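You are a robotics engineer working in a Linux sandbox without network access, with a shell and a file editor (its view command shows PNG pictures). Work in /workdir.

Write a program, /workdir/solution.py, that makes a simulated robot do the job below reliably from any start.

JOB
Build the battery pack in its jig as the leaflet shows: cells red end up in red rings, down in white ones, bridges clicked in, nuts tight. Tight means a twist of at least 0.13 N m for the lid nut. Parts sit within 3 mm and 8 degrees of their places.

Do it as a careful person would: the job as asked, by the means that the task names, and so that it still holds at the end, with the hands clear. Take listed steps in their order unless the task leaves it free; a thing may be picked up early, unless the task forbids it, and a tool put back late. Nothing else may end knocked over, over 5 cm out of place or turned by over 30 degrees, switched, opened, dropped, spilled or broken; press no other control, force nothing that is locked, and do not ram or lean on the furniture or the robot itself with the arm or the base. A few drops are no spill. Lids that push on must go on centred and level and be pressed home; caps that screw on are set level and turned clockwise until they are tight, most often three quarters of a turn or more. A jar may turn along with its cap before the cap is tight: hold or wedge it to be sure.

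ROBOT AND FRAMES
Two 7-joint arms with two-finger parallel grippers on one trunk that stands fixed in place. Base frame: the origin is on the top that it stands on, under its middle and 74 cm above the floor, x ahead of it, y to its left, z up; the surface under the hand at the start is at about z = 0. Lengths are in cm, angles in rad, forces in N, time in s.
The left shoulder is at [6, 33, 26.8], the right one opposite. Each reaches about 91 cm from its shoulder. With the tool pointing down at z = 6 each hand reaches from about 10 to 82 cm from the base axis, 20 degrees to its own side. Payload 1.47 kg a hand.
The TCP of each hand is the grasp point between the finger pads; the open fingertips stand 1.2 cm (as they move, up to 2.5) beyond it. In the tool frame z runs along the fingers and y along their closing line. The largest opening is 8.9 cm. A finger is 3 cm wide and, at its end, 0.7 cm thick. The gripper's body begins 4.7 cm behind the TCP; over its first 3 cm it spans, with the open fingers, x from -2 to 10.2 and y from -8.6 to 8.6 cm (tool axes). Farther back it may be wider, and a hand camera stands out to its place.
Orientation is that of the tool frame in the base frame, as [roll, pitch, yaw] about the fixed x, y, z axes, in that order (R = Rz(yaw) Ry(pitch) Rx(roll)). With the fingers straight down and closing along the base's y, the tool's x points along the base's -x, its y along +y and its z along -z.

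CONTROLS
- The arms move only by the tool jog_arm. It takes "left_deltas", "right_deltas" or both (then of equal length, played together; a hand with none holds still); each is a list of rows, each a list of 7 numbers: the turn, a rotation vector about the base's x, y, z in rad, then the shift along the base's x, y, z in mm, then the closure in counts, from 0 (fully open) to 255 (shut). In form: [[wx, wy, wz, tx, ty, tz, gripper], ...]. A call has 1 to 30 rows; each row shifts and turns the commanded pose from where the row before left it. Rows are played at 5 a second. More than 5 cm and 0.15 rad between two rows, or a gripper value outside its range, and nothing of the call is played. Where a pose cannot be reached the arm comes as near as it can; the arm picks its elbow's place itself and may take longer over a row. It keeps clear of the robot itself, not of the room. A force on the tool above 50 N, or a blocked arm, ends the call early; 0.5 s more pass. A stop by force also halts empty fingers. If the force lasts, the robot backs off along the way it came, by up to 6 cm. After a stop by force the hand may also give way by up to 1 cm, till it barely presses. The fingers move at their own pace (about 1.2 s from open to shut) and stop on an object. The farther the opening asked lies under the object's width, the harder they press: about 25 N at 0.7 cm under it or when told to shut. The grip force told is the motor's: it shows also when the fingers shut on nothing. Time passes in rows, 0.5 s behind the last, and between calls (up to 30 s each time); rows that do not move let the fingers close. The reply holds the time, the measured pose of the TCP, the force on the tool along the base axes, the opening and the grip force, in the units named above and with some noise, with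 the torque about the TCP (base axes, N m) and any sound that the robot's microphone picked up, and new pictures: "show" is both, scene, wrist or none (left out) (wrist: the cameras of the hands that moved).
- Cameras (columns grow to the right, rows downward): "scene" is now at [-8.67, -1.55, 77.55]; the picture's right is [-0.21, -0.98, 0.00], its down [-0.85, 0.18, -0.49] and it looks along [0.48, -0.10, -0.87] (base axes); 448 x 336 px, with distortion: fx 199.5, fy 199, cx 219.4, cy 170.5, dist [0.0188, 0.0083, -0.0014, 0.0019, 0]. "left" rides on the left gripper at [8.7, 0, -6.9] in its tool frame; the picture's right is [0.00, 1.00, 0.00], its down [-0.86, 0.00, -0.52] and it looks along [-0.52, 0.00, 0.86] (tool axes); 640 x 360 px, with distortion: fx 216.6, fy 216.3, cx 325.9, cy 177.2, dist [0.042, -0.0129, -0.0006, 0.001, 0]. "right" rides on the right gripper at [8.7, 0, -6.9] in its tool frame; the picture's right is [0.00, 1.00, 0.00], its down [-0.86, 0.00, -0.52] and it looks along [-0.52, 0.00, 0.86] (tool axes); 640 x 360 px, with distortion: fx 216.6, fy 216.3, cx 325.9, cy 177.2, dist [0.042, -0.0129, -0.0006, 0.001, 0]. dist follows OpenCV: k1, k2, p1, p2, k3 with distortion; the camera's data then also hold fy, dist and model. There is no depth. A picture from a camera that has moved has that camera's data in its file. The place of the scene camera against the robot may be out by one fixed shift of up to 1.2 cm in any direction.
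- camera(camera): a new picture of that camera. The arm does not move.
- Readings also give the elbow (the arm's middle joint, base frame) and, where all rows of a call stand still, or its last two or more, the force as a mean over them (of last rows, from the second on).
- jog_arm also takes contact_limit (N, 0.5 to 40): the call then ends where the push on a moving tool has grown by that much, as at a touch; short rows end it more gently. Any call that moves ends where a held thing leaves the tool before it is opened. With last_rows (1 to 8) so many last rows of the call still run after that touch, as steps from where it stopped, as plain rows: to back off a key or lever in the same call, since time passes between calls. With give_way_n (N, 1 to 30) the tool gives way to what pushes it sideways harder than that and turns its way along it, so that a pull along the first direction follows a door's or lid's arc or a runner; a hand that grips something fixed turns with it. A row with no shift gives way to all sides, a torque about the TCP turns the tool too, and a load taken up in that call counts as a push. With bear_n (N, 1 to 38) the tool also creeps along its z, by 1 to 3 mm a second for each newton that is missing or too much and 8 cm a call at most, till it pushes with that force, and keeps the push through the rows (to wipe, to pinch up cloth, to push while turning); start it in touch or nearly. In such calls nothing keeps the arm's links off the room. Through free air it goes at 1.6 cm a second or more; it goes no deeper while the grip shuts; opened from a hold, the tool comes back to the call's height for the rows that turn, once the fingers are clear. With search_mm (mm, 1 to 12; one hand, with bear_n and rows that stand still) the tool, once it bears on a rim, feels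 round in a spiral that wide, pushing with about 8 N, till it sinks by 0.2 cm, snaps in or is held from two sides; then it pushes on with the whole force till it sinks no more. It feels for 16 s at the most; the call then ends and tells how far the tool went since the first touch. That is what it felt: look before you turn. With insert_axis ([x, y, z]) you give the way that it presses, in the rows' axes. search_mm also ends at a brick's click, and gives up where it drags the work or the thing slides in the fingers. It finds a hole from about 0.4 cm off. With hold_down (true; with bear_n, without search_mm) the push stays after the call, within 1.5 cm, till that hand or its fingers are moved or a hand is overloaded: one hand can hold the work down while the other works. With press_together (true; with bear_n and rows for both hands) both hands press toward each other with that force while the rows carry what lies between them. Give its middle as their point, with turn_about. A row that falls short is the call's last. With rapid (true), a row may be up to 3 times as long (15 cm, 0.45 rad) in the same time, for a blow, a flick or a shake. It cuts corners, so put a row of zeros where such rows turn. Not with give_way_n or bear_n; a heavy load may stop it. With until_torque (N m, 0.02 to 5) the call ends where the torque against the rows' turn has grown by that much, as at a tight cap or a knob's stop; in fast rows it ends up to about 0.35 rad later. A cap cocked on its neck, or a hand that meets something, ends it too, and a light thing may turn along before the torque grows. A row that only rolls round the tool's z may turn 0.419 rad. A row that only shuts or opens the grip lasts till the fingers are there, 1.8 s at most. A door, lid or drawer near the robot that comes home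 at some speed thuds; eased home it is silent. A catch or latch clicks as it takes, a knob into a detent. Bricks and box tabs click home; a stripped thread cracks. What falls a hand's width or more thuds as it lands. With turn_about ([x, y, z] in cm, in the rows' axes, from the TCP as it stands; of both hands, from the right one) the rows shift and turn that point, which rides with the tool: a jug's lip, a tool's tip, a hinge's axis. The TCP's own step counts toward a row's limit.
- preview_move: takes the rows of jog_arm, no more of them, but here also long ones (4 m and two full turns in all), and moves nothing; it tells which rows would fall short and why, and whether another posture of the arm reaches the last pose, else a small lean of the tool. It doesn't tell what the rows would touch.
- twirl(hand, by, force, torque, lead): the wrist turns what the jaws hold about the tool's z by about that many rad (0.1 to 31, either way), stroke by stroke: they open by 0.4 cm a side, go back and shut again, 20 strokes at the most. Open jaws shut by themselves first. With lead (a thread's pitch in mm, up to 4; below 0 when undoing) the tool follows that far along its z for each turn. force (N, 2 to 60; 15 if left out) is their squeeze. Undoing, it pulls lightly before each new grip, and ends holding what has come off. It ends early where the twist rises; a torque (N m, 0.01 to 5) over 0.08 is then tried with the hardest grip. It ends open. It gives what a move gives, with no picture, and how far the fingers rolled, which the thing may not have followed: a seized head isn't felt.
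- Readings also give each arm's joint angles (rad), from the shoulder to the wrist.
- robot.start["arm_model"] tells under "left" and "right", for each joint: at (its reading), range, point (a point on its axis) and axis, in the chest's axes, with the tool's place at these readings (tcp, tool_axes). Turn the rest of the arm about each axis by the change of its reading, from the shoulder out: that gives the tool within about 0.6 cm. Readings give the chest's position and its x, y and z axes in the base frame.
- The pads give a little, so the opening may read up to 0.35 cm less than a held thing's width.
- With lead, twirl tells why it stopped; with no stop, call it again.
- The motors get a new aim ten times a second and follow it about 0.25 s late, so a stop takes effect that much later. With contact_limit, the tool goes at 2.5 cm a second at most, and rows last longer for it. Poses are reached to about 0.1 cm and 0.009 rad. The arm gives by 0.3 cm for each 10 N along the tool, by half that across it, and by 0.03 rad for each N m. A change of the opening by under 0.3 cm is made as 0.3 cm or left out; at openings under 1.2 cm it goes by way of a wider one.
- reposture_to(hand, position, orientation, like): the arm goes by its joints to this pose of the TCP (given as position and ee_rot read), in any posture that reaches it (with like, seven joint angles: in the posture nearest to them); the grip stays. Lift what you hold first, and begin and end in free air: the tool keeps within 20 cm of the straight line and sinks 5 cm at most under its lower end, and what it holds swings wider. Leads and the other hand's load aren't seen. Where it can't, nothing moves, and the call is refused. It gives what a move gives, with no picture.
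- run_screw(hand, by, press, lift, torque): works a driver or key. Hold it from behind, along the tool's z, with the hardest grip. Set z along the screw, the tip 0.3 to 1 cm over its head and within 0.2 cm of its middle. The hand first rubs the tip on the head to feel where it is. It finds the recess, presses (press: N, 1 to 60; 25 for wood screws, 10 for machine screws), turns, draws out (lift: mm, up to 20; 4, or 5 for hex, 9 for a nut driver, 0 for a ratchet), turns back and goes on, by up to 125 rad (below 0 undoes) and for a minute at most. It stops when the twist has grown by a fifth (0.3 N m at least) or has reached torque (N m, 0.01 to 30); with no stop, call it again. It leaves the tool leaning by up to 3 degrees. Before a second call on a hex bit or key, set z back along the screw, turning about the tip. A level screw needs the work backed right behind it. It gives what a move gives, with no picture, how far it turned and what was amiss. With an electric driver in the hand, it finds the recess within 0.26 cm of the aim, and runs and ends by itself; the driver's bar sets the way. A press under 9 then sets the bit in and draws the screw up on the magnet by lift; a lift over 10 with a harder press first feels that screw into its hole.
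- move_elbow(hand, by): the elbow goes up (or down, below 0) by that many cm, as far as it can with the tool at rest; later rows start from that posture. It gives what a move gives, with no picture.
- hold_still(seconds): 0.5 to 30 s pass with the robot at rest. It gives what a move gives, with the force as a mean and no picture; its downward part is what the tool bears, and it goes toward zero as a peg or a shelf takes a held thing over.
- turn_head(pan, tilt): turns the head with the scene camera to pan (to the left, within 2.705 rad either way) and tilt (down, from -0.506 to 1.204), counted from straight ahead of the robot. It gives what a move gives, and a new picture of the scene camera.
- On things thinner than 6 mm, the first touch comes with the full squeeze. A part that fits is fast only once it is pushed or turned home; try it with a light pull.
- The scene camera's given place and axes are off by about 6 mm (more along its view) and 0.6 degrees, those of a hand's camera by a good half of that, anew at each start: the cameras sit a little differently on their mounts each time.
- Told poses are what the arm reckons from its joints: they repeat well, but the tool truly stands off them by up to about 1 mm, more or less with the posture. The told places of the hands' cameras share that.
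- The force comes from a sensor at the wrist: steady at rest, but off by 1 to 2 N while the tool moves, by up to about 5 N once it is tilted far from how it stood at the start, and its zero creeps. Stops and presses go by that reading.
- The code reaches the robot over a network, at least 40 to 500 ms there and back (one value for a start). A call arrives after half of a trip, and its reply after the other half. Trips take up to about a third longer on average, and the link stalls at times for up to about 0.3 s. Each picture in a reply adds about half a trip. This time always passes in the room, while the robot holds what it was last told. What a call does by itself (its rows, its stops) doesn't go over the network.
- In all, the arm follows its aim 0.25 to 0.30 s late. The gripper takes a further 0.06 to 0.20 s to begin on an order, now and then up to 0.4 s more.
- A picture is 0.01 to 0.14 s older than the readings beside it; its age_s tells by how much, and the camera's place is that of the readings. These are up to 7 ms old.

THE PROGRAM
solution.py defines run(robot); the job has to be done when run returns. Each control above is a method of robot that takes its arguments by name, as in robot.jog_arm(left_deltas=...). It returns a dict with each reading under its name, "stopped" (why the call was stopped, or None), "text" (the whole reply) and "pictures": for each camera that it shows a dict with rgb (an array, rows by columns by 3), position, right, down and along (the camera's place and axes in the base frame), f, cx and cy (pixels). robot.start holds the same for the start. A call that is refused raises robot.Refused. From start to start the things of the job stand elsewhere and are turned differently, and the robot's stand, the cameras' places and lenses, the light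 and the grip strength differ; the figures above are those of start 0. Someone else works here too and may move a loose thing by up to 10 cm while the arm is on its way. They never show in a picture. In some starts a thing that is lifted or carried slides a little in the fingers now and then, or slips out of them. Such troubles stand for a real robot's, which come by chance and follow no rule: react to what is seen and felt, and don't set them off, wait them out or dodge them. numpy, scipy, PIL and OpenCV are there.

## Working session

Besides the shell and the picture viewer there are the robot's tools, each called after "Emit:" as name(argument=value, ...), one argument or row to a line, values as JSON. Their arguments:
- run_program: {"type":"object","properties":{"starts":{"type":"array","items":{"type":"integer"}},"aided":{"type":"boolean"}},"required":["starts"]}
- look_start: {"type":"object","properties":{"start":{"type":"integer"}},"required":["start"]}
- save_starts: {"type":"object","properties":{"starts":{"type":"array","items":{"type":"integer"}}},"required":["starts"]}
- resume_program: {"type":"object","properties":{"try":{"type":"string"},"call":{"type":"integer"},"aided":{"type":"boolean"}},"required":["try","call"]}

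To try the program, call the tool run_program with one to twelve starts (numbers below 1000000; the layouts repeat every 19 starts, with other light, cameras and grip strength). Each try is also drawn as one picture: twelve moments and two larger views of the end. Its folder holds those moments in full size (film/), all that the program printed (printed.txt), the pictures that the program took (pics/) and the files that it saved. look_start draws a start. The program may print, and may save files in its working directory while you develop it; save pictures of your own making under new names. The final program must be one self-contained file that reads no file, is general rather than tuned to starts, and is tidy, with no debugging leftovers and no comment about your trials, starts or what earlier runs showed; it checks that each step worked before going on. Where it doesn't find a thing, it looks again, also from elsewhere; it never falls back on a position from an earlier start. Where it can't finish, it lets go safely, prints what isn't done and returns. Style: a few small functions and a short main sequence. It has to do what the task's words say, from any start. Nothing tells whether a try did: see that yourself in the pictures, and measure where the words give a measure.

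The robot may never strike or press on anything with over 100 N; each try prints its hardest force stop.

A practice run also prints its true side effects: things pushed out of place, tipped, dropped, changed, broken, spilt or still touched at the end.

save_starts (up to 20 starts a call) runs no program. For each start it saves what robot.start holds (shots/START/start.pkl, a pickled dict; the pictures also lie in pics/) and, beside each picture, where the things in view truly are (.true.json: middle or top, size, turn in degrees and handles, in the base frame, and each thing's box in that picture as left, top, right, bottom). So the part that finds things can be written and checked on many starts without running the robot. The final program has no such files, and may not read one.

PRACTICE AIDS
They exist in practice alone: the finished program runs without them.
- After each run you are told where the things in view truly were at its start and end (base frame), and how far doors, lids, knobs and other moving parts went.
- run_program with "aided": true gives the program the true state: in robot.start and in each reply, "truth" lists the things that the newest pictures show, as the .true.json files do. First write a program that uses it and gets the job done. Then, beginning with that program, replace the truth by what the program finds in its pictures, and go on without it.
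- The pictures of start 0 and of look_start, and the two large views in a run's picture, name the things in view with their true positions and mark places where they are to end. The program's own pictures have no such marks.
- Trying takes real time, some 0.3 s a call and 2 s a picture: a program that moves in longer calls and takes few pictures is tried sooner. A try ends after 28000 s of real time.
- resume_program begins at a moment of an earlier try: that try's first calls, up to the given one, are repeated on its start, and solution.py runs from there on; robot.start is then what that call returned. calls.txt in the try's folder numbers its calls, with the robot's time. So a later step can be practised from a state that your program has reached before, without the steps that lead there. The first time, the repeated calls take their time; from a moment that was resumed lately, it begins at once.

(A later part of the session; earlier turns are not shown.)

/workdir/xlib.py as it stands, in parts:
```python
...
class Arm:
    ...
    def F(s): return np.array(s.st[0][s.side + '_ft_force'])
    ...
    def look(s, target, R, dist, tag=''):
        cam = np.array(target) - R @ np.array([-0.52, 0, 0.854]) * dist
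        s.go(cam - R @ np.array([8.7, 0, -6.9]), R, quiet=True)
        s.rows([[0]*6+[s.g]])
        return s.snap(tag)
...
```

View /workdir/v/a.png

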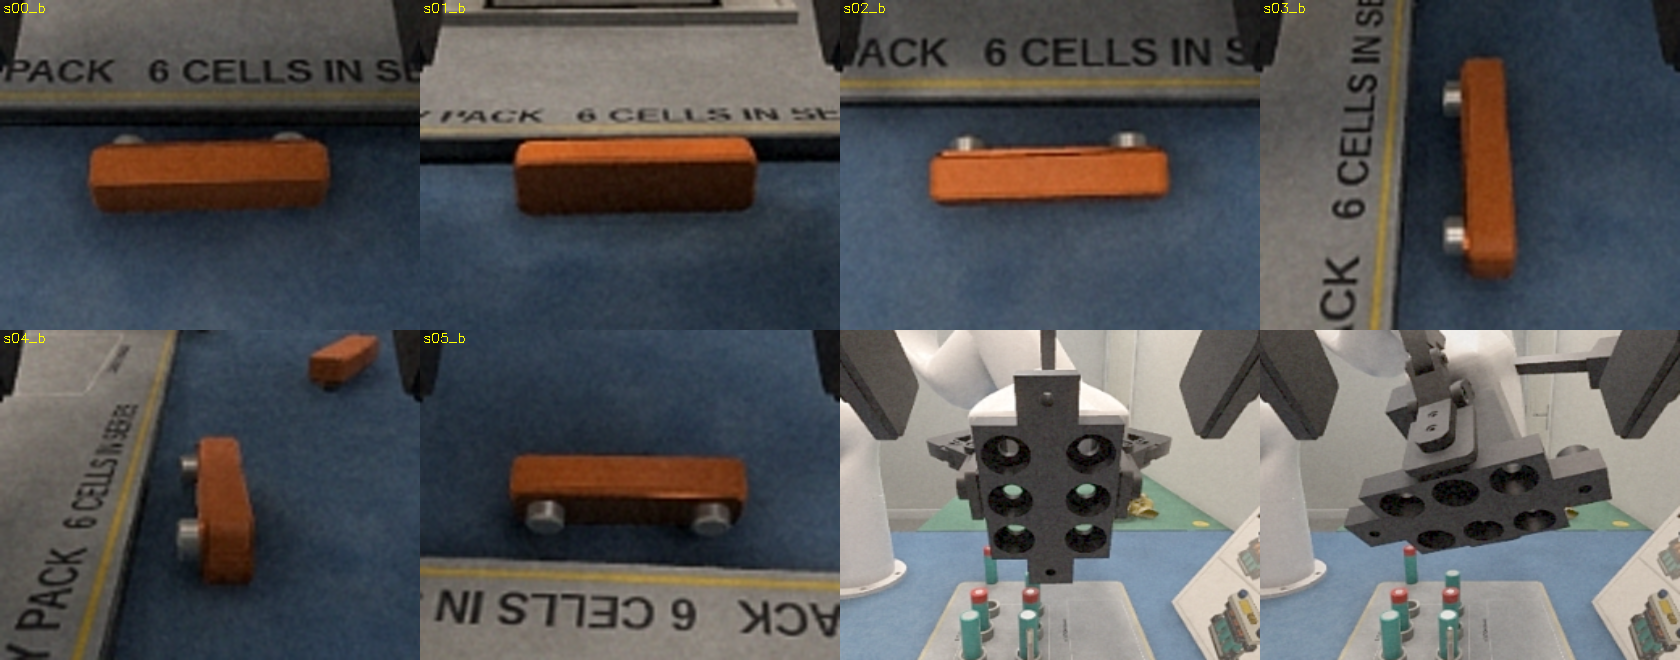

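```bash
cd /workdir
mkdir -p src; cat > src/10_geometry.py <<'E'
"""Builds the battery pack: cells, upper holder, bridges, board, lid and nuts.

Lengths are in cm, angles in rad, forces in N. A pose is a 4 x 4 matrix.
"""
import itertools

import cv2
import numpy as np
from scipy.spatial.transform import Rotation

# ---------------------------------------------------------------- geometry

X, Y, Z = np.eye(3)
DOWN = np.diag([-1.0, 1.0, -1.0])


def rot(vector):
    return cv2.Rodrigues(np.asarray(vector, float))[0]


def rotvec(matrix):
    return Rotation.from_matrix(matrix).as_rotvec()


def pose(turn=np.eye(3), place=(0, 0, 0)):
    result = np.eye(4)
    result[:3, :3], result[:3, 3] = turn, place
    return result


def shift(vector):
    return pose(place=vector)


def inv(frame):
    return pose(frame[:3, :3].T, -frame[:3, :3].T @ frame[:3, 3])


def apply(frame, points):
    return np.asarray(points, float) @ frame[:3, :3].T + frame[:3, 3]


def nudged(frame, step, pivot):
    """The frame turned by step[3:] about the pivot and shifted by step[:3]."""
    turn = rot(step[3:])
    return pose(turn, pivot - turn @ pivot + step[:3]) @ frame


def norm(vectors):
    return np.linalg.norm(vectors, axis=-1)


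def unit(vectors):
    return vectors / np.maximum(norm(vectors), 1e-9)[..., None]


def angle(a, b):
    return float(np.arccos(np.clip(unit(a) @ unit(b), -1, 1)))


def heading(vector):
    return float(np.arctan2(vector[1], vector[0]))


def circle(count):
    angles = np.arange(count) * 2 * np.pi / count
    return np.c_[np.cos(angles), np.sin(angles), np.zeros(count)]


def block(colour, half_x, half_y, low, high, x=0.0, y=0.0, corner=0.0):
    return colour, x, y, half_x, half_y, corner, low, high


def disc(colour, radius, low, high, x=0.0, y=0.0):
    return block(colour, radius, radius, low, high, x, y, radius)


def outline(x, y, half_x, half_y, corner, spacing):
    """Points round a rounded rectangle, and the tangents there."""
    inner = np.array([half_x - corner, half_y - corner, 0])
    count = 4 * max(3 if corner == half_x else 1, round(corner * np.pi / 2 / spacing))
    normals = circle(count) @ rot(Z * np.pi / count).T
    points = [np.sign(normals) * inner + corner * normals] if corner else []
    tangents = [np.cross(Z, normals)] if corner else []
    for normal in np.round(circle(4)):
        along = np.cross(Z, normal)
        half = abs(along @ inner)
        steps = round(2 * half / spacing)
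        stops = ((np.arange(steps) + 0.5) / max(steps, 1) * 2 - 1) * half
        points.append(normal * (abs(normal @ inner) + corner) + np.outer(stops, along))
        tangents.append(np.tile(along, (steps, 1)))
    return np.vstack(points) + [x, y, 0], np.vstack(tangents)


class Shape:
    """A body made of upright prisms, each of one colour."""

    FACES = np.vstack([circle(16), Z, -Z])

    def __init__(self, *solids, spacing=0.25):
        self.solids, self.spacing = solids, spacing
        self.colours = np.array([solid[0] for solid in solids] + ["unknown"])
        self.dims = np.array([solid[1:] for solid in solids], float)
        x, y, half_x, half_y, corner, low, high = self.dims.T
        self.middles = np.c_[x, y, (low + high) / 2]
        self.halves = np.c_[half_x, half_y, (high - low) / 2]
        self.offsets = self.middles @ self.FACES.T + self.halves @ abs(self.FACES).T
        self.offsets -= np.outer(corner, abs(self.FACES).sum(1) - 1)
        self.low = (self.middles - self.halves).min(0)
        self.high = (self.middles + self.halves).max(0)
        self.middle = (self.low + self.high) / 2
        self.radius = norm(self.high - self.middle)
        self.outlines = [outline(*dims[:5], spacing) for dims in self.dims]

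    def cast(self, eye, rays):
        """Distance, solid and face where each ray first meets the body (inf, -1 for a miss)."""
        slope = (rays @ self.FACES.T + 1e-9).astype("f4")[:, None]
        reach = (self.offsets - self.FACES @ eye).astype("f4") / slope
        entries = np.where(slope < 0, reach, -np.inf)
        entry = entries.max(2)
        entry[(entry > np.where(slope > 0, reach, np.inf).min(2)) | (entry < 0)] = np.inf
        rows, solid = np.arange(len(rays)), entry.argmin(1)
        distance = entry[rows, solid]
        return distance, np.where(np.isfinite(distance), solid, -1), entries[rows, solid].argmax(1)

    def rims(self, eye):
        """Points, tangents and solids of all lines that may show as edges from the eye."""
        found = []
        for index, (dims, (points, tangents)) in enumerate(zip(self.dims, self.outlines)):
            low, high = dims[5:]
            levels = (low, high) if high - low > 0.03 else (high,)
            lines = [(points + Z * level, tangents) for level in levels]
            heights = np.arange(low + self.spacing / 2, high, self.spacing)
            if len(heights):
                around = np.sign(RIM) * (self.halves[index] - dims[4]) + dims[4] * RIM + [*dims[:2], 0]
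                sight = (around[:, 0] - eye[0] + 1j * (around[:, 1] - eye[1]))
                bearing = np.angle(sight * np.conj(sight.mean()))
                for point in around[[bearing.argmin(), bearing.argmax()]]:
                    lines.append((point + np.outer(heights, Z), np.tile(Z, (len(heights), 1))))
            found += [(points, tangents, np.full(len(points), index)) for points, tangents in lines]
        return [np.concatenate(column) for column in zip(*found)]

    def distance(self, points):
        """Distance of each point from the body, below 0 inside."""
        beyond = abs(points[:, None] - self.middles) - self.halves
        corner = self.dims[:, 4]
        flat = beyond[..., :2] + corner[:, None]
        side = norm(np.maximum(flat, 0)) + np.minimum(flat.max(2), 0) - corner
        both = np.stack([side, beyond[..., 2]], -1)
        return (norm(np.maximum(both, 0)) + np.minimum(both.max(2), 0)).min(1)

    def skin(self, spacing):
        """Points spread over the body's surface."""
        found = []
        for x, y, half_x, half_y, corner, low, high in self.dims[self.halves[:, 2] > 0.015]:
            ring = outline(x, y, half_x, half_y, corner, spacing)[0]
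            found += [ring + Z * level for level in np.linspace(low, high, int((high - low) / spacing) + 2)]
            for scale in np.arange(0, 1, spacing / min(half_x, half_y)):
                found += [(ring - [x, y, 0]) * scale + [x, y, level] for level in (low, high)]
        points = np.vstack(found)
        return points[np.unique(np.round(points / spacing * 1.5), axis=0, return_index=True)[1]]


RIM = circle(96) @ rot(Z * np.pi / 96).T
E
cat > src/30_vision.py <<'E'


# ---------------------------------------------------------------- seeing

def tone(rgb):
    """Two hue figures and the brightness of colours that are told relative to the jig's grey."""
    logs = np.log(np.asarray(rgb, "f4") + 0.06)
    return np.stack([logs[..., 0] - logs[..., 1], logs[..., 2] - logs[..., 1], logs.mean(-1)], -1)


TONES = {name: tone(rgb) for name, rgb in COLOURS.items()}


def likeness(tones, colour):
    """How well tones match a colour, from 0 to 1, allowing for shade and for paler or deeper hues."""
    ideal = TONES[colour]
    depth = norm(ideal[:2])
    axis = ideal[:2] / depth if depth > 0.15 else np.zeros(2)
    off = tones[..., :2] - ideal[:2]
    along = off @ axis
    across = norm(off - along[..., None] * axis)
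    shade = tones[..., 2] - ideal[2]
    misfit = (along / (0.05 + 0.28 * depth)) ** 2 + (across / (0.12 + 0.08 * depth)) ** 2
    return np.exp(-0.5 * (misfit + (shade / np.where(shade < 0, 0.55, 0.4)) ** 2))


class View:
    """A picture with its camera's pose and the bodies that may hide things in it."""

    def __init__(self, picture, mount=np.eye(4), grey=None):
        axes = np.column_stack([picture[name] for name in ("right", "down", "along")])
        self.told = pose(rot(rotvec(axes)), picture["position"])
        self.camera = self.told @ mount
        self.focal = np.array([picture["f"], picture.get("fy", picture["f"])])
        self.centre = np.array([picture["cx"], picture["cy"]])
        self.lens = np.array(picture.get("dist", np.zeros(5)), float)
        self.rgb = cv2.GaussianBlur(np.asarray(picture["rgb"], "f4"), (0, 0), 0.6)
        self.size = np.array(self.rgb.shape[1::-1])
        self.grey = np.full(3, 138.0) if grey is None else grey
        self.hand = []
        self.scene = []

    def pixels(self, points):
        """Pixels of points that are given in the camera's frame."""
        flat = np.clip(points[..., :2] / np.maximum(points[..., 2:], 1e-3), -2, 2)
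        k1, k2, p1, p2, k3 = self.lens
        square = np.minimum((flat ** 2).sum(-1, keepdims=True), 3.5)
        skew = np.array([p2, p1])
        bent = flat * (1 + square * (k1 + square * (k2 + square * k3)) + 2 * flat @ skew[:, None])
        return (bent + square * skew) * self.focal + self.centre

    def project(self, points):
        return self.pixels(apply(inv(self.camera), points))

    def rays(self, pixels):
        """Directions in the base frame in which pixels look."""
        points = np.c_[(pixels - self.centre) / self.focal, np.ones(len(pixels))]
        for _ in range(5):
            points[:, :2] += (pixels - self.pixels(points)) / self.focal
        return unit(points) @ self.camera[:3, :3].T

    def shows(self, pixels, margin=3):
        return ((pixels > margin) & (pixels < self.size - 1 - margin)).all(-1)

    def colour_at(self, pixels):
        grid = np.asarray(pixels, "f4").reshape(-1, pixels.shape[-2], 2)
        found = cv2.remap(self.rgb, grid, None, cv2.INTER_LINEAR, borderMode=cv2.BORDER_REPLICATE)
        return found.reshape(*pixels.shape[:-1], 3) / self.grey

    def depth(self, rays, bodies):
        """How far each ray runs before it meets one of the bodies."""
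        nearest = np.full(len(rays), np.inf)
        for shape, frame in bodies:
            eye, local = apply(inv(frame), self.camera[:3, 3]), rays @ frame[:3, :3]
            near = norm(np.cross(shape.middle - eye, local)) < shape.radius
            if near.any():
                nearest[near] = np.minimum(nearest[near], shape.cast(eye, local[near])[0])
        return nearest

    def sees(self, points, slack=0.25):
        """Which points lie in the picture with nothing known in front of them."""
        sight = points - self.camera[:3, 3]
        free = self.depth(unit(sight), self.hand + self.scene) > norm(sight) - slack
        return free & self.shows(self.project(points))


def visible_edges(shape, view, frame):
    """Edge points of a posed shape that show in a view, their normals there and the colours to each side."""
    eye = apply(inv(frame), view.camera[:3, 3])
    points, tangents, owner = shape.rims(eye)
    sight, distance = unit(points - eye), norm(points - eye)
    across = unit(np.cross(sight, tangents)) / view.focal[0]
    hits = [shape.cast(eye, sight + across * step) for step in (-2.2, -0.4, 0.4, 2.2)]
    colour = [shape.colours[solid] for _, solid, _ in hits]
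    capped = [face >= 16 for _, _, face in hits]
    crease = (capped[1] != capped[2]) & (capped[0] == capped[1]) & (capped[2] == capped[3])
    crease &= (colour[0] == colour[1]) & (colour[2] == colour[3]) & (colour[1] != "unknown")
    keep = ((colour[1] != colour[2]) | crease) & ((hits[1][1] == owner) | (hits[2][1] == owner))
    keep &= np.minimum(hits[1][0], hits[2][0]) > distance - 0.3
    points, tangents, across = points[keep], tangents[keep], across[keep] * distance[keep, None]
    pixels = view.project(apply(frame, points))
    along = unit(view.project(apply(frame, points + 0.01 * tangents)) - pixels)
    normals = along[:, ::-1] * [1, -1]
    normals *= np.sign(((view.project(apply(frame, points + across)) - pixels) * normals).sum(1))[:, None]
    free = view.sees(apply(frame, points - 2 * across)) & view.sees(apply(frame, points + 2 * across))
    return points[free], pixels[free], normals[free], colour[1][keep][free], colour[2][keep][free]


def match_edges(shape, view, frame, reach):
    """Finds each visible edge point's edge in the picture, within reach pixels along its normal."""
    points, pixels, normals, before, after = visible_edges(shape, view, frame)
    if not len(points):
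        return points, pixels, normals, np.zeros(0)
    steps = np.arange(-2 * reach - 4, 2 * reach + 5) / 2
    line, along = pixels[:, None] + steps[:, None] * normals[:, None], normals[:, None, ::-1] * [1, -1]
    profile = sum(view.colour_at(line + side * along) for side in (-1, 0, 1)) / 3
    tones, roots = tone(profile), np.sqrt(profile)
    slope = norm(roots[:, 5:-3] - roots[:, 3:-5])
    fitting = np.ones_like(slope)
    for colours, own, other in ((before, tones[:, :-8], tones[:, 8:]), (after, tones[:, 8:], tones[:, :-8])):
        for colour in set(colours) - {"unknown"}:
            rows = colours == colour
            here, there = likeness(own[rows], colour), likeness(other[rows], colour)
            contrast = np.where((before == after)[rows, None], 1, np.clip(1 + 2 * (here - there), 0.1, 1))
            fitting[rows] *= (0.1 + 0.9 * np.sqrt(here)) * contrast
    peak = np.pad((slope[:, 1:-1] >= slope[:, :-2]) & (slope[:, 1:-1] > slope[:, 2:]), ((0, 0), (1, 1)))
    merit = peak * fitting * slope / (slope + 0.08)
    best = np.clip((merit * np.exp(-0.5 * (steps[4:-4] / reach) ** 2)).argmax(1), 1, slope.shape[1] - 2)
    rows = np.arange(len(points))
    sharp = norm(profile[:, 5:-3] - profile[:, 3:-5])
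    left, middle, right = (sharp[rows, best + step] for step in (-1, 0, 1))
    fine = np.clip(0.5 * (left - right) / np.minimum(left - 2 * middle + right, -1e-6), -1, 1)
    return points, pixels + (steps[best + 4] + fine / 2)[:, None] * normals, normals, merit[rows, best]


def adjust(shape, views, place, spread, reaches):
    """Fits numbers to the pictures. place(numbers) gives the shape's pose and each view's camera."""
    def misses(numbers):
        frame, cameras = place(numbers)
        return np.concatenate([((view.pixels(apply(inv(camera) @ frame, points)) - found) * normals).sum(1)
                               for view, camera, (points, found, normals, _) in zip(views, cameras, matches)])

    numbers, spread = np.zeros(len(spread)), np.asarray(spread, float)
    free = np.flatnonzero(spread)
    for reach in reaches:
        frame, cameras = place(numbers)
        for view, camera in zip(views, cameras):
            view.camera = camera
        matches = [match_edges(shape, view, frame, reach) for view in views]
        merit = np.concatenate([match[3] for match in matches])
        if len(merit) < 8:
            return numbers, 0.0
        miss = misses(numbers)
        slopes = np.array([misses(numbers + 1e-3 * step) - miss for step in np.eye(len(spread))[free]]).T / 1e-3
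        change = np.zeros(len(free))
        for scale in np.linspace(reach / 2, max(0.4, reach / 6), 5):
            weight = merit / (1 + ((miss + slopes @ change) / scale) ** 2) ** 2
            change = -np.linalg.solve(slopes.T @ (weight[:, None] * slopes) + np.diag(spread[free] ** -2),
                                      slopes.T @ (weight * miss) + numbers[free] / spread[free] ** 2)
        numbers[free] += change
    return numbers, float(np.mean(np.minimum(merit / 0.3, 1) * np.exp(-(miss + slopes @ change) ** 2)))


def fit(shape, views, frame, spread, reaches=(6, 3, 2), axes=np.eye(3)):
    """The pose near frame that the pictures show, and the share of its edges that they bear out.

    The spread tells how freely it may shift along and turn about each of the axes.
    """
    def place(numbers):
        step = np.r_[axes @ numbers[:3], axes @ numbers[3:]]
        return nudged(frame, step, apply(frame, shape.middle)), [view.camera for view in views]

    numbers, support = adjust(shape, views, place, spread, reaches)
    return place(numbers)[0], support


def colouring(shape, views, frame):
    """How well the pictures show the shape's colours at a pose (0 to 1), and over how many pixels."""
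    total = count = 0.0
    for view in views:
        corners = view.project(apply(frame, list(itertools.product(*zip(shape.low, shape.high)))))
        low, high = np.maximum(corners.min(0), 2), np.minimum(corners.max(0), view.size - 3)
        if (high - low).min() < 2:
            continue
        step = max(1.0, np.sqrt(np.prod(high - low) / 1500))
        pixels = np.mgrid[low[0]:high[0]:step, low[1]:high[1]:step].reshape(2, -1).T
        rays = view.rays(pixels)
        distance, solid, _ = shape.cast(apply(inv(frame), view.camera[:3, 3]), rays @ frame[:3, :3])
        colours = np.where(view.depth(rays, view.hand + view.scene) > distance - 0.25, shape.colours[solid], "unknown")
        tones = tone(view.colour_at(pixels))
        for colour in set(colours) - {"unknown"}:
            total += np.minimum(likeness(tones[colours == colour], colour) / 0.4, 1).sum() * step ** 2
            count += (colours == colour).sum() * step ** 2
    return total / max(count, 1), count
E
cat > src/20_things.py <<'E'


# ---------------------------------------------------------------- the things of the job

COLOURS = dict(
    orange=(1.5, 0.75, 0.3), blue=(0.33, 0.6, 1.1), brass=(0.9, 0.7, 0.35), teal=(0.25, 0.72, 0.66),
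    red=(1.35, 0.4, 0.36), dark=(0.42, 0.42, 0.44), white=(1.34, 1.3, 1.22), yellow=(1.25, 1.0, 0.25),
    board=(0.25, 0.5, 0.8), steel=(1.0, 1.0, 0.98), black=(0.22, 0.22, 0.22))

PLATE = 0.8
ROD_X, ROD_TOP = 5.2, 10.7
POCKETS = [(x, y) for y in (-1.8, 1.8) for x in (-2.5, 0.0, 2.5)]
ENDS = (-ROD_X, ROD_X)
E
cat > build.sh <<'E'
#!/bin/bash
cd /workdir
cat src/[0-9]*.py > lib.py
if [ "$1" = dev ]; then cat lib.py src/dev.py > solution.py; elif [ "$1" = final ]; then cp lib.py solution.py; fi
python3 -m py_compile lib.py
E
chmod +x build.sh; ./build.sh
cat > off.py <<'E'
from lib import *
import pickle
np.set_printoptions(precision=3,suppress=True,linewidth=200)
def draw(items,out,cols=4,sc=3,half=70):
    """items: list of (view,[(shape,frame)],label)"""
    ims=[]
    for view,bodies,label in items:
        c=view.project(apply(bodies[0][1],bodies[0][0].middle)); 
        cs=view.project(apply(bodies[0][1],list(itertools.product(*zip(bodies[0][0].low,bodies[0][0].high)))))
        h=float(np.clip(abs(cs-c).max()*1.15,22,170)); S=half*sc/h
        M=np.array([[-S,0,half*sc+S*c[0]],[0,-S,half*sc+S*c[1]]])
        im=cv2.warpAffine(np.clip(view.rgb[:,:,::-1],0,255).astype('u1'),M,(2*half*sc,2*half*sc),flags=cv2.INTER_CUBIC)
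        for shape,frame in bodies:
            for p in visible_edges(shape,view,frame)[1]:
                q=M@np.r_[p,1]; cv2.circle(im,(int(q[0]*16),int(q[1]*16)),12,(0,255,0),-1,cv2.LINE_AA,4)
        cv2.putText(im,str(label),(3,14),0,.5,(0,255,255),1); ims.append(im)
    while len(ims)%cols: ims.append(np.zeros_like(ims[0]))
    cv2.imwrite(out,np.vstack([np.hstack(ims[i:i+cols]) for i in range(0,len(ims),cols)]))
def load(run): return pickle.load(open(f'runs/{run}/shots.pkl','rb'))
E
cat > t4.py <<'E'
from off import *
from scipy.optimize import least_squares
S=load('004_start4')
# offline bundle adjustment with SIFT for a reference mount
def ba(idx):
    V=[View(S[i]['pic']) for i in idx]
    sift=cv2.SIFT_create(contrastThreshold=0.015); F=[]
    for v in V:
        g=np.mgrid[-12:12:.05,-30:30:.05].transpose(1,2,0); P=np.dstack([g[...,0]+28.5,g[...,1]+5.5,g[...,0]*0+.8]); px=v.project(P)
        im=cv2.cvtColor(np.clip(v.colour_at(px)*138,0,255).astype('u1'),cv2.COLOR_RGB2GRAY); m=v.shows(px,5).astype('u1')
        k,d=sift.detectAndCompute(im,m); xy=np.array([p.pt for p in k]); W=np.c_[xy[:,1]*.05-12+28.5,xy[:,0]*.05-30+5.5,xy[:,0]*0+.8]
        F.append((W,v.project(W),d))
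    M=[]
    for a in range(len(V)):
        for b in range(a):
            for m in cv2.BFMatcher(crossCheck=True).match(F[a][2],F[b][2]):
                if norm(F[a][0][m.queryIdx]-F[b][0][m.trainIdx])<1.5 and m.distance<220: M.append((a,b,F[a][1][m.queryIdx],F[b][1][m.trainIdx]))
    A=np.array([m[0] for m in M]);B=np.array([m[1] for m in M]);pa=np.array([m[2] for m in M]);pb=np.array([m[3] for m in M])
    def res(x):
        mt=pose(rot(x[3:6]),x[:3]); o=np.zeros((2,len(M),2))
        for i,v in enumerate(V):
            v.camera=v.told@mt
            for k,(I,p) in enumerate(((A,pa),(B,pb))):
                if (I==i).any(): r=v.rays(p[I==i]); o[k,I==i]=(v.camera[:3,3]+r*((x[6]-v.camera[2,3])/r[:,2:]))[:,:2]
        return (o[0]-o[1]).ravel()
    r=least_squares(res,[0,0,0,0,0,0,.8],loss='cauchy',f_scale=.3); r=least_squares(res,r.x,loss='cauchy',f_scale=.05)
    print(len(M),r.x,np.median(abs(r.fun))); return r.x
mounts={'left':ba(range(8)),'right':ba(range(8,16))}
pickle.dump(mounts,open('m4.pkl','wb'))
x=mounts['right']; mt=pose(rot(x[3:6]),x[:3]); o=[]
v=View(S[9]['pic'],mt)
g=np.mgrid[5:-5:-1/60,8:-8:-1/60].transpose(1,2,0)
im=np.clip(v.colour_at(v.project(np.dstack([g[...,0]+28.5,g[...,1]+5.5,g[...,0]*0+2.3])))*138,0,255).astype('u1')[:,:,::-1].copy()
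for i in range(17): cv2.line(im,(i*60,0),(i*60,600),(0,255,0) if i==8 else (255,255,0),1)
for i in range(11): cv2.line(im,(0,i*60),(960,i*60),(0,255,0) if i==5 else (255,255,0),1)
cv2.imwrite('v/a.png',im)
E
python3 t4.py
```

```text
897 [ 0.045 -0.206  0.231  0.001 -0.001  0.003  0.687] 0.04695887400974463
678 [ 0.118  0.372  0.304 -0.001  0.004  0.     0.837] 0.03247183978691659
```

View /workdir/v/a.png

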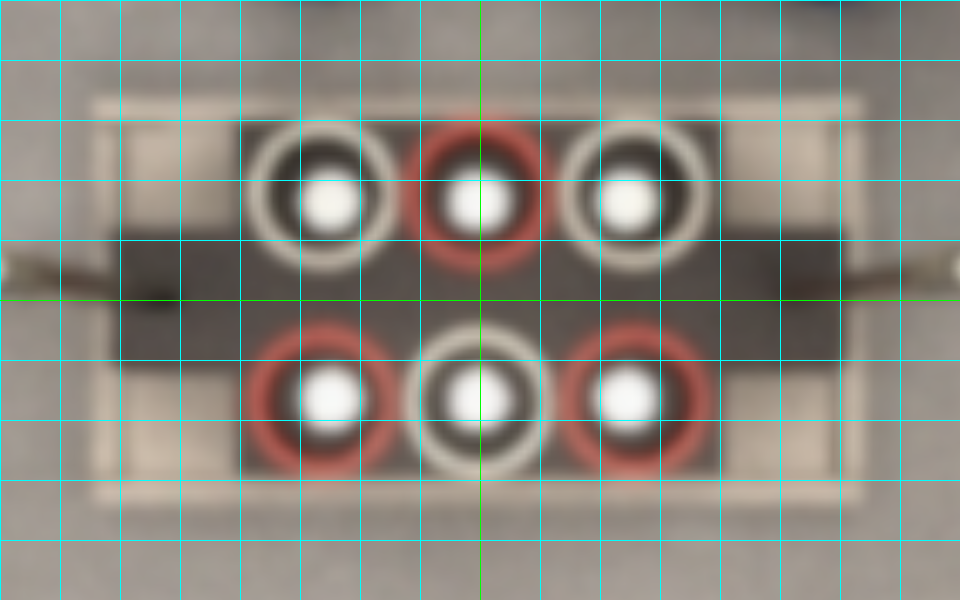

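```bash
cd /workdir; python3 - <<'E'
s=open('src/20_things.py').read()
s=s[:s.index('PLATE = ')]+'''PLATE = 0.8                      # top of the jig's plate
ROD_X, ROD_TOP = 5.25, 10.7      # in the pack's frame: x along it, z up from the plate
RING_TOP = 1.5
ENDS = (-ROD_X, ROD_X)
POCKETS = [(x, y) for y in (-1.7, 1.7) for x in (-2.6, 0.0, 2.6)]


def lower_holder(reds):
    rings = [(disc("red" if red else "white", 1.27, RING_TOP - 0.002, RING_TOP + 0.002, *pocket),
              disc("dark", 1.02, RING_TOP, RING_TOP + 0.004, *pocket)) for pocket, red in zip(POCKETS, reds)]
    return Shape(block("dark", 4.0, 3.05, 0, RING_TOP), block("dark", 6.2, 1.2, 0, RING_TOP),
                 *(disc("steel", 0.2, RING_TOP, ROD_TOP, x) for x in ENDS), *itertools.chain(*rings))


CELL = Shape(disc("teal", 0.9, 0, 5.6), disc("red", 0.9, 5.6, 6.42), disc("steel", 0.45, 6.42, 6.5),
             disc("steel", 0.7, -0.002, 0))
UPPER = Shape(block("dark", 4.0, 3.05, 0, 1.4), block("dark", 6.4, 1.2, 0, 1.4),
              *(disc("dark", 0.75, 1.4, 2.5, x) for x in ENDS),
              *(disc("unknown", 0.26, 2.5, 2.502, x) for x in ENDS),
              *(disc("unknown", 0.42, 1.4, 1.402, *pocket) for pocket in POCKETS),
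              *(disc("unknown", 1.0, -0.002, 0, *pocket) for pocket in POCKETS))
BRIDGE = Shape(block("orange", 2.5, 0.7, 0.5, 1.4, corner=0.25),
               *(disc("steel", 0.38, 0, 0.5, x) for x in (-1.7, 1.7)), spacing=0.2)
BOARD = Shape(block("board", 6.1, 2.0, 0, 0.2, corner=0.3), block("yellow", 0.9, 0.55, 0.2, 2.2, x=1.2, corner=0.15),
              *(disc("unknown", 0.27, z, z + 0.002, x) for x in ENDS for z in (-0.002, 0.2)))
LID = Shape(block("white", 6.3, 2.8, 0.15, 1.4, corner=0.6),
            block("yellow", 1.7, 1.2, 1.4, 1.402, x=-1.9), block("unknown", 1.1, 0.75, 1.4, 1.402, x=1.2, corner=0.2),
            *(disc("unknown", 0.26, 1.4, 1.402, x) for x in ENDS), *(disc("white", 0.6, 0, 0.15, x) for x in ENDS))
NUT = Shape(disc("blue", 1.08, 0.35, 1.3), disc("brass", 0.7, 0, 0.35), disc("unknown", 0.25, 1.3, 1.302),
            spacing=0.15)


def tip_reach(width):
    """How far the fingertips stand beyond the TCP at an opening."""
    return np.sqrt(5.5 ** 2 - (width / 2 - 0.85) ** 2) - 2.96


def gripper(width):
    """The hand at an opening, in the tool frame."""
    tip, gap = tip_reach(width), width / 2
    fingers = [part for side in (-1, 1) for part in (
        block("black", 1.5, 0.35, tip - 4.2, tip, y=side * (gap + 0.35)),
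        block("black", 0.95, 0.65, tip - 4.6, tip - 1.0, y=side * (gap + 0.65)),
        block("black", 1.4, 1.0, tip - 6.0, tip - 4.0, y=side * (gap + 1.1)),
        block("black", 1.2, 2.2, -8.5, tip - 5.6, y=side * (gap * 0.7 + 3.6)))]
    return Shape(*fingers, block("white", 3.0, 5.5, -10, -4.7, corner=1), block("white", 4.2, 5.5, -28, -9, corner=3),
                 block("black", 1.5, 2.0, -13.2, -8.3, x=-4.6))
'''
open('src/20_things.py','w').write(s)
E
./build.sh; cat >> off.py <<'E'
def grey_of(view,L):
    g=np.mgrid[-11:11.1:1,-29:29.1:1].reshape(2,-1).T; P=np.c_[g+L,np.full(len(g),.8)]; ok=view.sees(P)
    view.grey=np.ones(3)
    view.grey=np.median(view.colour_at(view.project(P[ok])),0) if ok.sum()>30 else np.full(3,138.)
def tool_of(shot,side=None):
    side=side or shot['cam']; st=shot['st']
    return pose(Rotation.from_euler('xyz',st[side+'_ee_rot']).as_matrix(),st[side+'_position'])
def mkview(shot,x,L):
    v=View(shot['pic'],pose(rot(x[3:6]),x[:3])); v.hand=[(gripper(shot['st'][shot['cam']+'_gripper_width']),tool_of(shot))]; grey_of(v,L); return v
def dims_report(shape,obs,reach=2):
    """obs: list of (views,frame). Jointly re-fit poses and per-solid dims (linear), print corrections."""
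    nS=len(shape.solids); rows=[];rhs=[];w=[];col={}
    for k,(views,frame) in enumerate(obs):
        for v in views:
            P,found,n,merit=match_edges(shape,v,frame,reach)
            if not len(P): continue
            eye=apply(inv(frame),v.camera[:3,3]); AP,AT,own=shape.rims(eye)
            j=[int(np.argmin(norm(AP-p))) for p in P]; own=own[j]; T=AT[j]
            px=v.project(apply(frame,P)); J=np.stack([((v.project(apply(frame,P+1e-3*e))-px)*n).sum(1)/1e-3 for e in np.eye(3)],1)
            for p,t,o,Jr,r,m in zip(P,T,own,J,((found-px)*n).sum(1),merit):
                a=np.zeros(nS*6+6*len(obs)); d=shape.dims[o]; s=np.sign(p[:2]-d[:2]); rad=d[4]==d[2]==d[3]
                a[o*6:o*6+2]=Jr[:2]
                if rad: a[o*6+2]=Jr[:2]@unit(p[:2]-d[:2])
                else: a[o*6+2:o*6+4]=Jr[:2]*s
                if abs(t[2])<.5: a[o*6+(5 if abs(p[2]-d[6])<1e-6 else 4)]=Jr[2]
                a[nS*6+6*k:nS*6+6*k+6]=np.r_[Jr,np.cross(p,Jr)]
                rows.append(a);rhs.append(r);w.append(m)
            for cs,sg in zip(visible_edges(shape,v,frame)[3:],(-1,1)):
                c=v.colour_at(found+sg*2.2*n)
                for name in set(cs): col.setdefault(name,[]).append(c[cs==name])
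    A=np.array(rows);b=np.array(rhs);w=np.array(w);x=np.zeros(A.shape[1]); pr=np.r_[np.tile([.1,.1,.3,.3,.3,.3],nS),np.tile([.3,.3,.02,.003,.003,.02],len(obs))]
    for sc in (1,.7,.5,.5):
        ww=w/(1+((A@x-b)/sc)**2)**2; H=A.T@(ww[:,None]*A)+np.diag(pr**-2.)*.1; x=np.linalg.solve(H,A.T@(ww*b))
    sd=np.sqrt(np.diag(np.linalg.inv(H))*.1)
    for o,s in enumerate(shape.solids):
        d=shape.dims[o][[0,1,2,3,5,6]]+x[o*6:o*6+6]
        print('  ',s[0].ljust(7),' '.join(f'{v:6.2f}' if e<.06 else '   -  ' for v,e in zip(d,sd[o*6:o*6+6])))
    print('   rms',np.median(abs(A@x-b)).round(2),{str(k):np.median(np.vstack(c),0).round(2).tolist() for k,c in col.items() if k!='unknown'})
E
cat > t5.py <<'E'
from off import *
import time
S=load('004_start4'); M=pickle.load(open('m4.pkl','rb')); L=np.array([28.5,5.5])
V=[mkview(s,M[s['cam']],L) for s in S]
Q=rot(-Z*np.pi/2); items=[]
def do(name,shape,starts,spread=(1,1,.1,.01,.01,.2)):
    obs=[];print(name)
    for idx,fr in starts:
        vs=[V[i] for i in idx]; t=time.time(); f,sup=fit(shape,vs,fr,spread,(6,4,3,2,2)); obs.append((vs,f))
        print('  pose',f[:3,3],rotvec(f[:3,:3]@fr[:3,:3].T),round(sup,2),np.round(colouring(shape,vs,f),2),round(time.time()-t,2))
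    dims_report(shape,obs); return obs
Lf,Rt=list(range(8)),list(range(8,15))
for nm,sh,st in (('lower',lower_holder([1,0,1,0,1,0]),[(Lf,pose(Q,[28.5,5.5,.7])),(Rt,pose(Q,[28.5,5.5,.8]))]),
  ('upper',UPPER,[(Lf,pose(Q,[35.7,23.5,.7])),(Rt,pose(Q,[35.7,23.5,.8]))]),
  ('lid',LID,[(Lf,pose(Q,[36.5,-11.5,.7])),(Rt+[17,23],pose(Q,[36.5,-11.5,.8]))]),
  ('board',BOARD,[(Lf,pose(Q,[29.3,-11.5,1.7])),(Rt+[17],pose(Q,[29.3,-11.5,1.8]))]),
  ('nut',NUT,[(Lf,pose(Q,[34.9,8.4,.7])),(Rt+[29],pose(Q,[34.8,-.7,.8]))]),
  ('bridge',BRIDGE,[(Lf,pose(Q,[19.6,2.9,.7])),(Rt,pose(Q,[19.6,2.9,.8]))]),
  ('cell',CELL,[(Lf,pose(Q,[22.3,22.5,.7])),(Rt,pose(rot(X*np.pi),[22.3,18,7.3]))])):
    o=do(nm,sh,st); vs,f=o[0 if nm in('upper','cell') else 1]; items.append((vs[-1 if nm in('lid','board','nut') else 0],[(sh,f)],nm))
draw(items,'v/a.png')
E
python3 t5.py
```

```text
lower
  pose [28.414  5.584  0.844] [-0.002  0.005 -0.001] 0.51 [    0.75 38120.39] 2.12
  pose [28.54   5.496  0.935] [ 0.004  0.006 -0.003] 0.45 [    0.71 34463.19] 1.81
   dark      0.01  -0.01   4.08   3.00   0.11   1.51
   dark     -0.02  -0.00   6.19   1.20  -0.09   1.47
   steel    -5.20   0.01   0.22    -     1.51  10.68
   steel     5.24   0.01   0.21    -     1.48  10.77
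   red      -2.59  -1.74   1.28    -      -     1.55
   dark     -2.59  -1.75   0.95    -      -     1.50
   white     0.00  -1.74   1.27    -      -     1.56
   dark      0.00  -1.74   0.93    -      -     1.51
   red       2.59  -1.73   1.29    -      -     1.55
   dark      2.59  -1.74   0.93    -      -     1.55
   white    -2.59   1.73   1.27    -      -     1.53
   dark     -2.59   1.74   0.93    -      -     1.52
   red      -0.00   1.74   1.29    -      -     1.55
   dark     -0.01   1.74   0.94    -      -     1.53
   white     2.58   1.74   1.27    -      -     1.55
   dark      2.58   1.74   0.92    -      -     1.56
   rms 0.28 {'steel': [0.68, 0.67, 0.63], 'dark': [0.5, 0.43, 0.42], 'red': [0.91, 0.45, 0.43], 'white': [1.03, 1.0, 0.98]}
upper
  pose [35.648 23.638  0.639] [ 0.002  0.009 -0.001] 0.61 [    0.93 40248.01] 1.41
  pose [35.676 23.337  0.623] [-0.007  0.012  0.002] 0.55 [    0.97 27226.08] 1.15
   dark      0.00  -0.01   4.08   2.99   0.13   1.42
   dark      0.12   0.00   6.33   1.19   0.13   1.41
   dark     -5.23   0.02   0.77    -     1.44   2.48
   dark      5.19  -0.01   0.78    -     1.52   2.52
   unknown  -5.19  -0.00   0.23    -      -     2.55
   unknown   5.20  -0.02   0.24    -      -     2.58
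   unknown  -2.64  -1.72   0.37    -      -     1.39
   unknown  -0.00  -1.76   0.37    -      -     1.45
   unknown   2.58  -1.76   0.38    -      -     1.47
   unknown  -2.61   1.75   0.35    -      -     1.44
   unknown  -0.01   1.75   0.36    -      -     1.44
   unknown   2.59   1.74   0.38    -      -     1.47
   unknown    -      -      -      -      -      -  
   unknown    -      -      -      -      -      -  
   unknown    -      -      -      -      -      -  
   unknown    -      -      -      -      -      -  
   unknown    -      -      -      -      -      -  
   unknown    -      -      -      -      -      -  
   rms 0.24 {'dark': [0.44, 0.44, 0.45]}
lid
  pose [ 36.45  -11.478   0.618] [-0.006 -0.019 -0.004] 0.71 [    0.96 24855.23] 0.73
  pose [ 36.545 -11.423   0.615] [-0.001 -0.004 -0.   ] 0.66 [    0.96 47053.64] 0.87
   white     0.02   0.01   6.34   2.83   0.13   1.36
   yellow   -1.98   0.01   1.74   1.26    -     1.33
   unknown   1.23   0.00   1.10   0.78    -     1.32
   unknown  -5.23  -0.03   0.24    -      -     1.44
   unknown   5.27   0.02   0.25    -      -     1.34
   white      -      -      -      -      -      -  
   white      -      -      -      -      -      -  
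   rms 0.3 {'yellow': [1.57, 1.35, 0.46], 'white': [1.46, 1.41, 1.31]}
board
  pose [ 29.21  -11.544   1.686] [0.006 0.004 0.003] 0.74 [    0.83 15040.5 ] 0.59
  pose [ 29.385 -11.462   1.682] [0.008 0.001 0.004] 0.64 [    0.8  22960.91] 0.55
   board     0.07  -0.00   6.15   2.00   0.10   0.13
   yellow    1.22   0.02   0.96   0.64   0.23   2.23
   unknown    -      -      -      -      -      -  
   unknown  -5.27  -0.02   0.23    -      -     0.24
   unknown    -      -      -      -      -      -  
   unknown    -    -0.00   0.25    -      -     0.32
   rms 0.27 {'yellow': [1.09, 0.9, 0.32], 'board': [0.34, 0.54, 0.75]}
nut
  pose [34.83   8.5    0.592] [0.    0.001 0.002] 0.83 [   0.83 2423.  ] 0.34
  pose [34.781 -0.635  0.715] [ 0.001  0.001 -0.002] 0.73 [   0.85 2710.  ] 0.38
   blue       -      -     1.05    -     0.42   1.25
   brass      -      -      -      -      -      -  
   unknown    -      -     0.22    -      -     1.31
   rms 0.2 {'blue': [0.38, 0.6, 0.97], 'brass': [0.74, 0.75, 0.79]}
bridge
  pose [19.495  3.011  0.595] [ 0.001  0.    -0.041] 0.71 [   0.87 5344.76] 0.42
  pose [19.771  3.007  0.734] [ 0.001 -0.    -0.047] 0.65 [   0.82 4656.19] 0.36
   orange     -      -     2.45   0.69   0.61   1.38
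   steel      -      -      -      -      -      -  
   steel      -      -      -      -      -      -  
   rms 0.28 {'orange': [1.46, 0.82, 0.43], 'steel': [0.69, 0.6, 0.57]}
cell
  pose [22.226 22.626  0.745] [-0.001 -0.    -0.001] 0.5 [   0.68 8203.34] 0.41
  pose [22.447 17.846  7.237] [0.    0.001 0.   ] 0.21 [   0.52 9633.  ] 0.42
   teal     -0.02  -0.00   0.91    -     0.04   5.35
   red       0.01   0.02   0.90    -      -     6.43
   steel     0.02   0.00   0.43    -     6.47   6.47
   steel    -0.01  -0.01   0.69    -      -     0.06
   rms 0.4 {'red': [1.03, 0.59, 0.57], 'steel': [1.49, 1.56, 1.59], 'teal': [0.79, 1.01, 0.98]}
```

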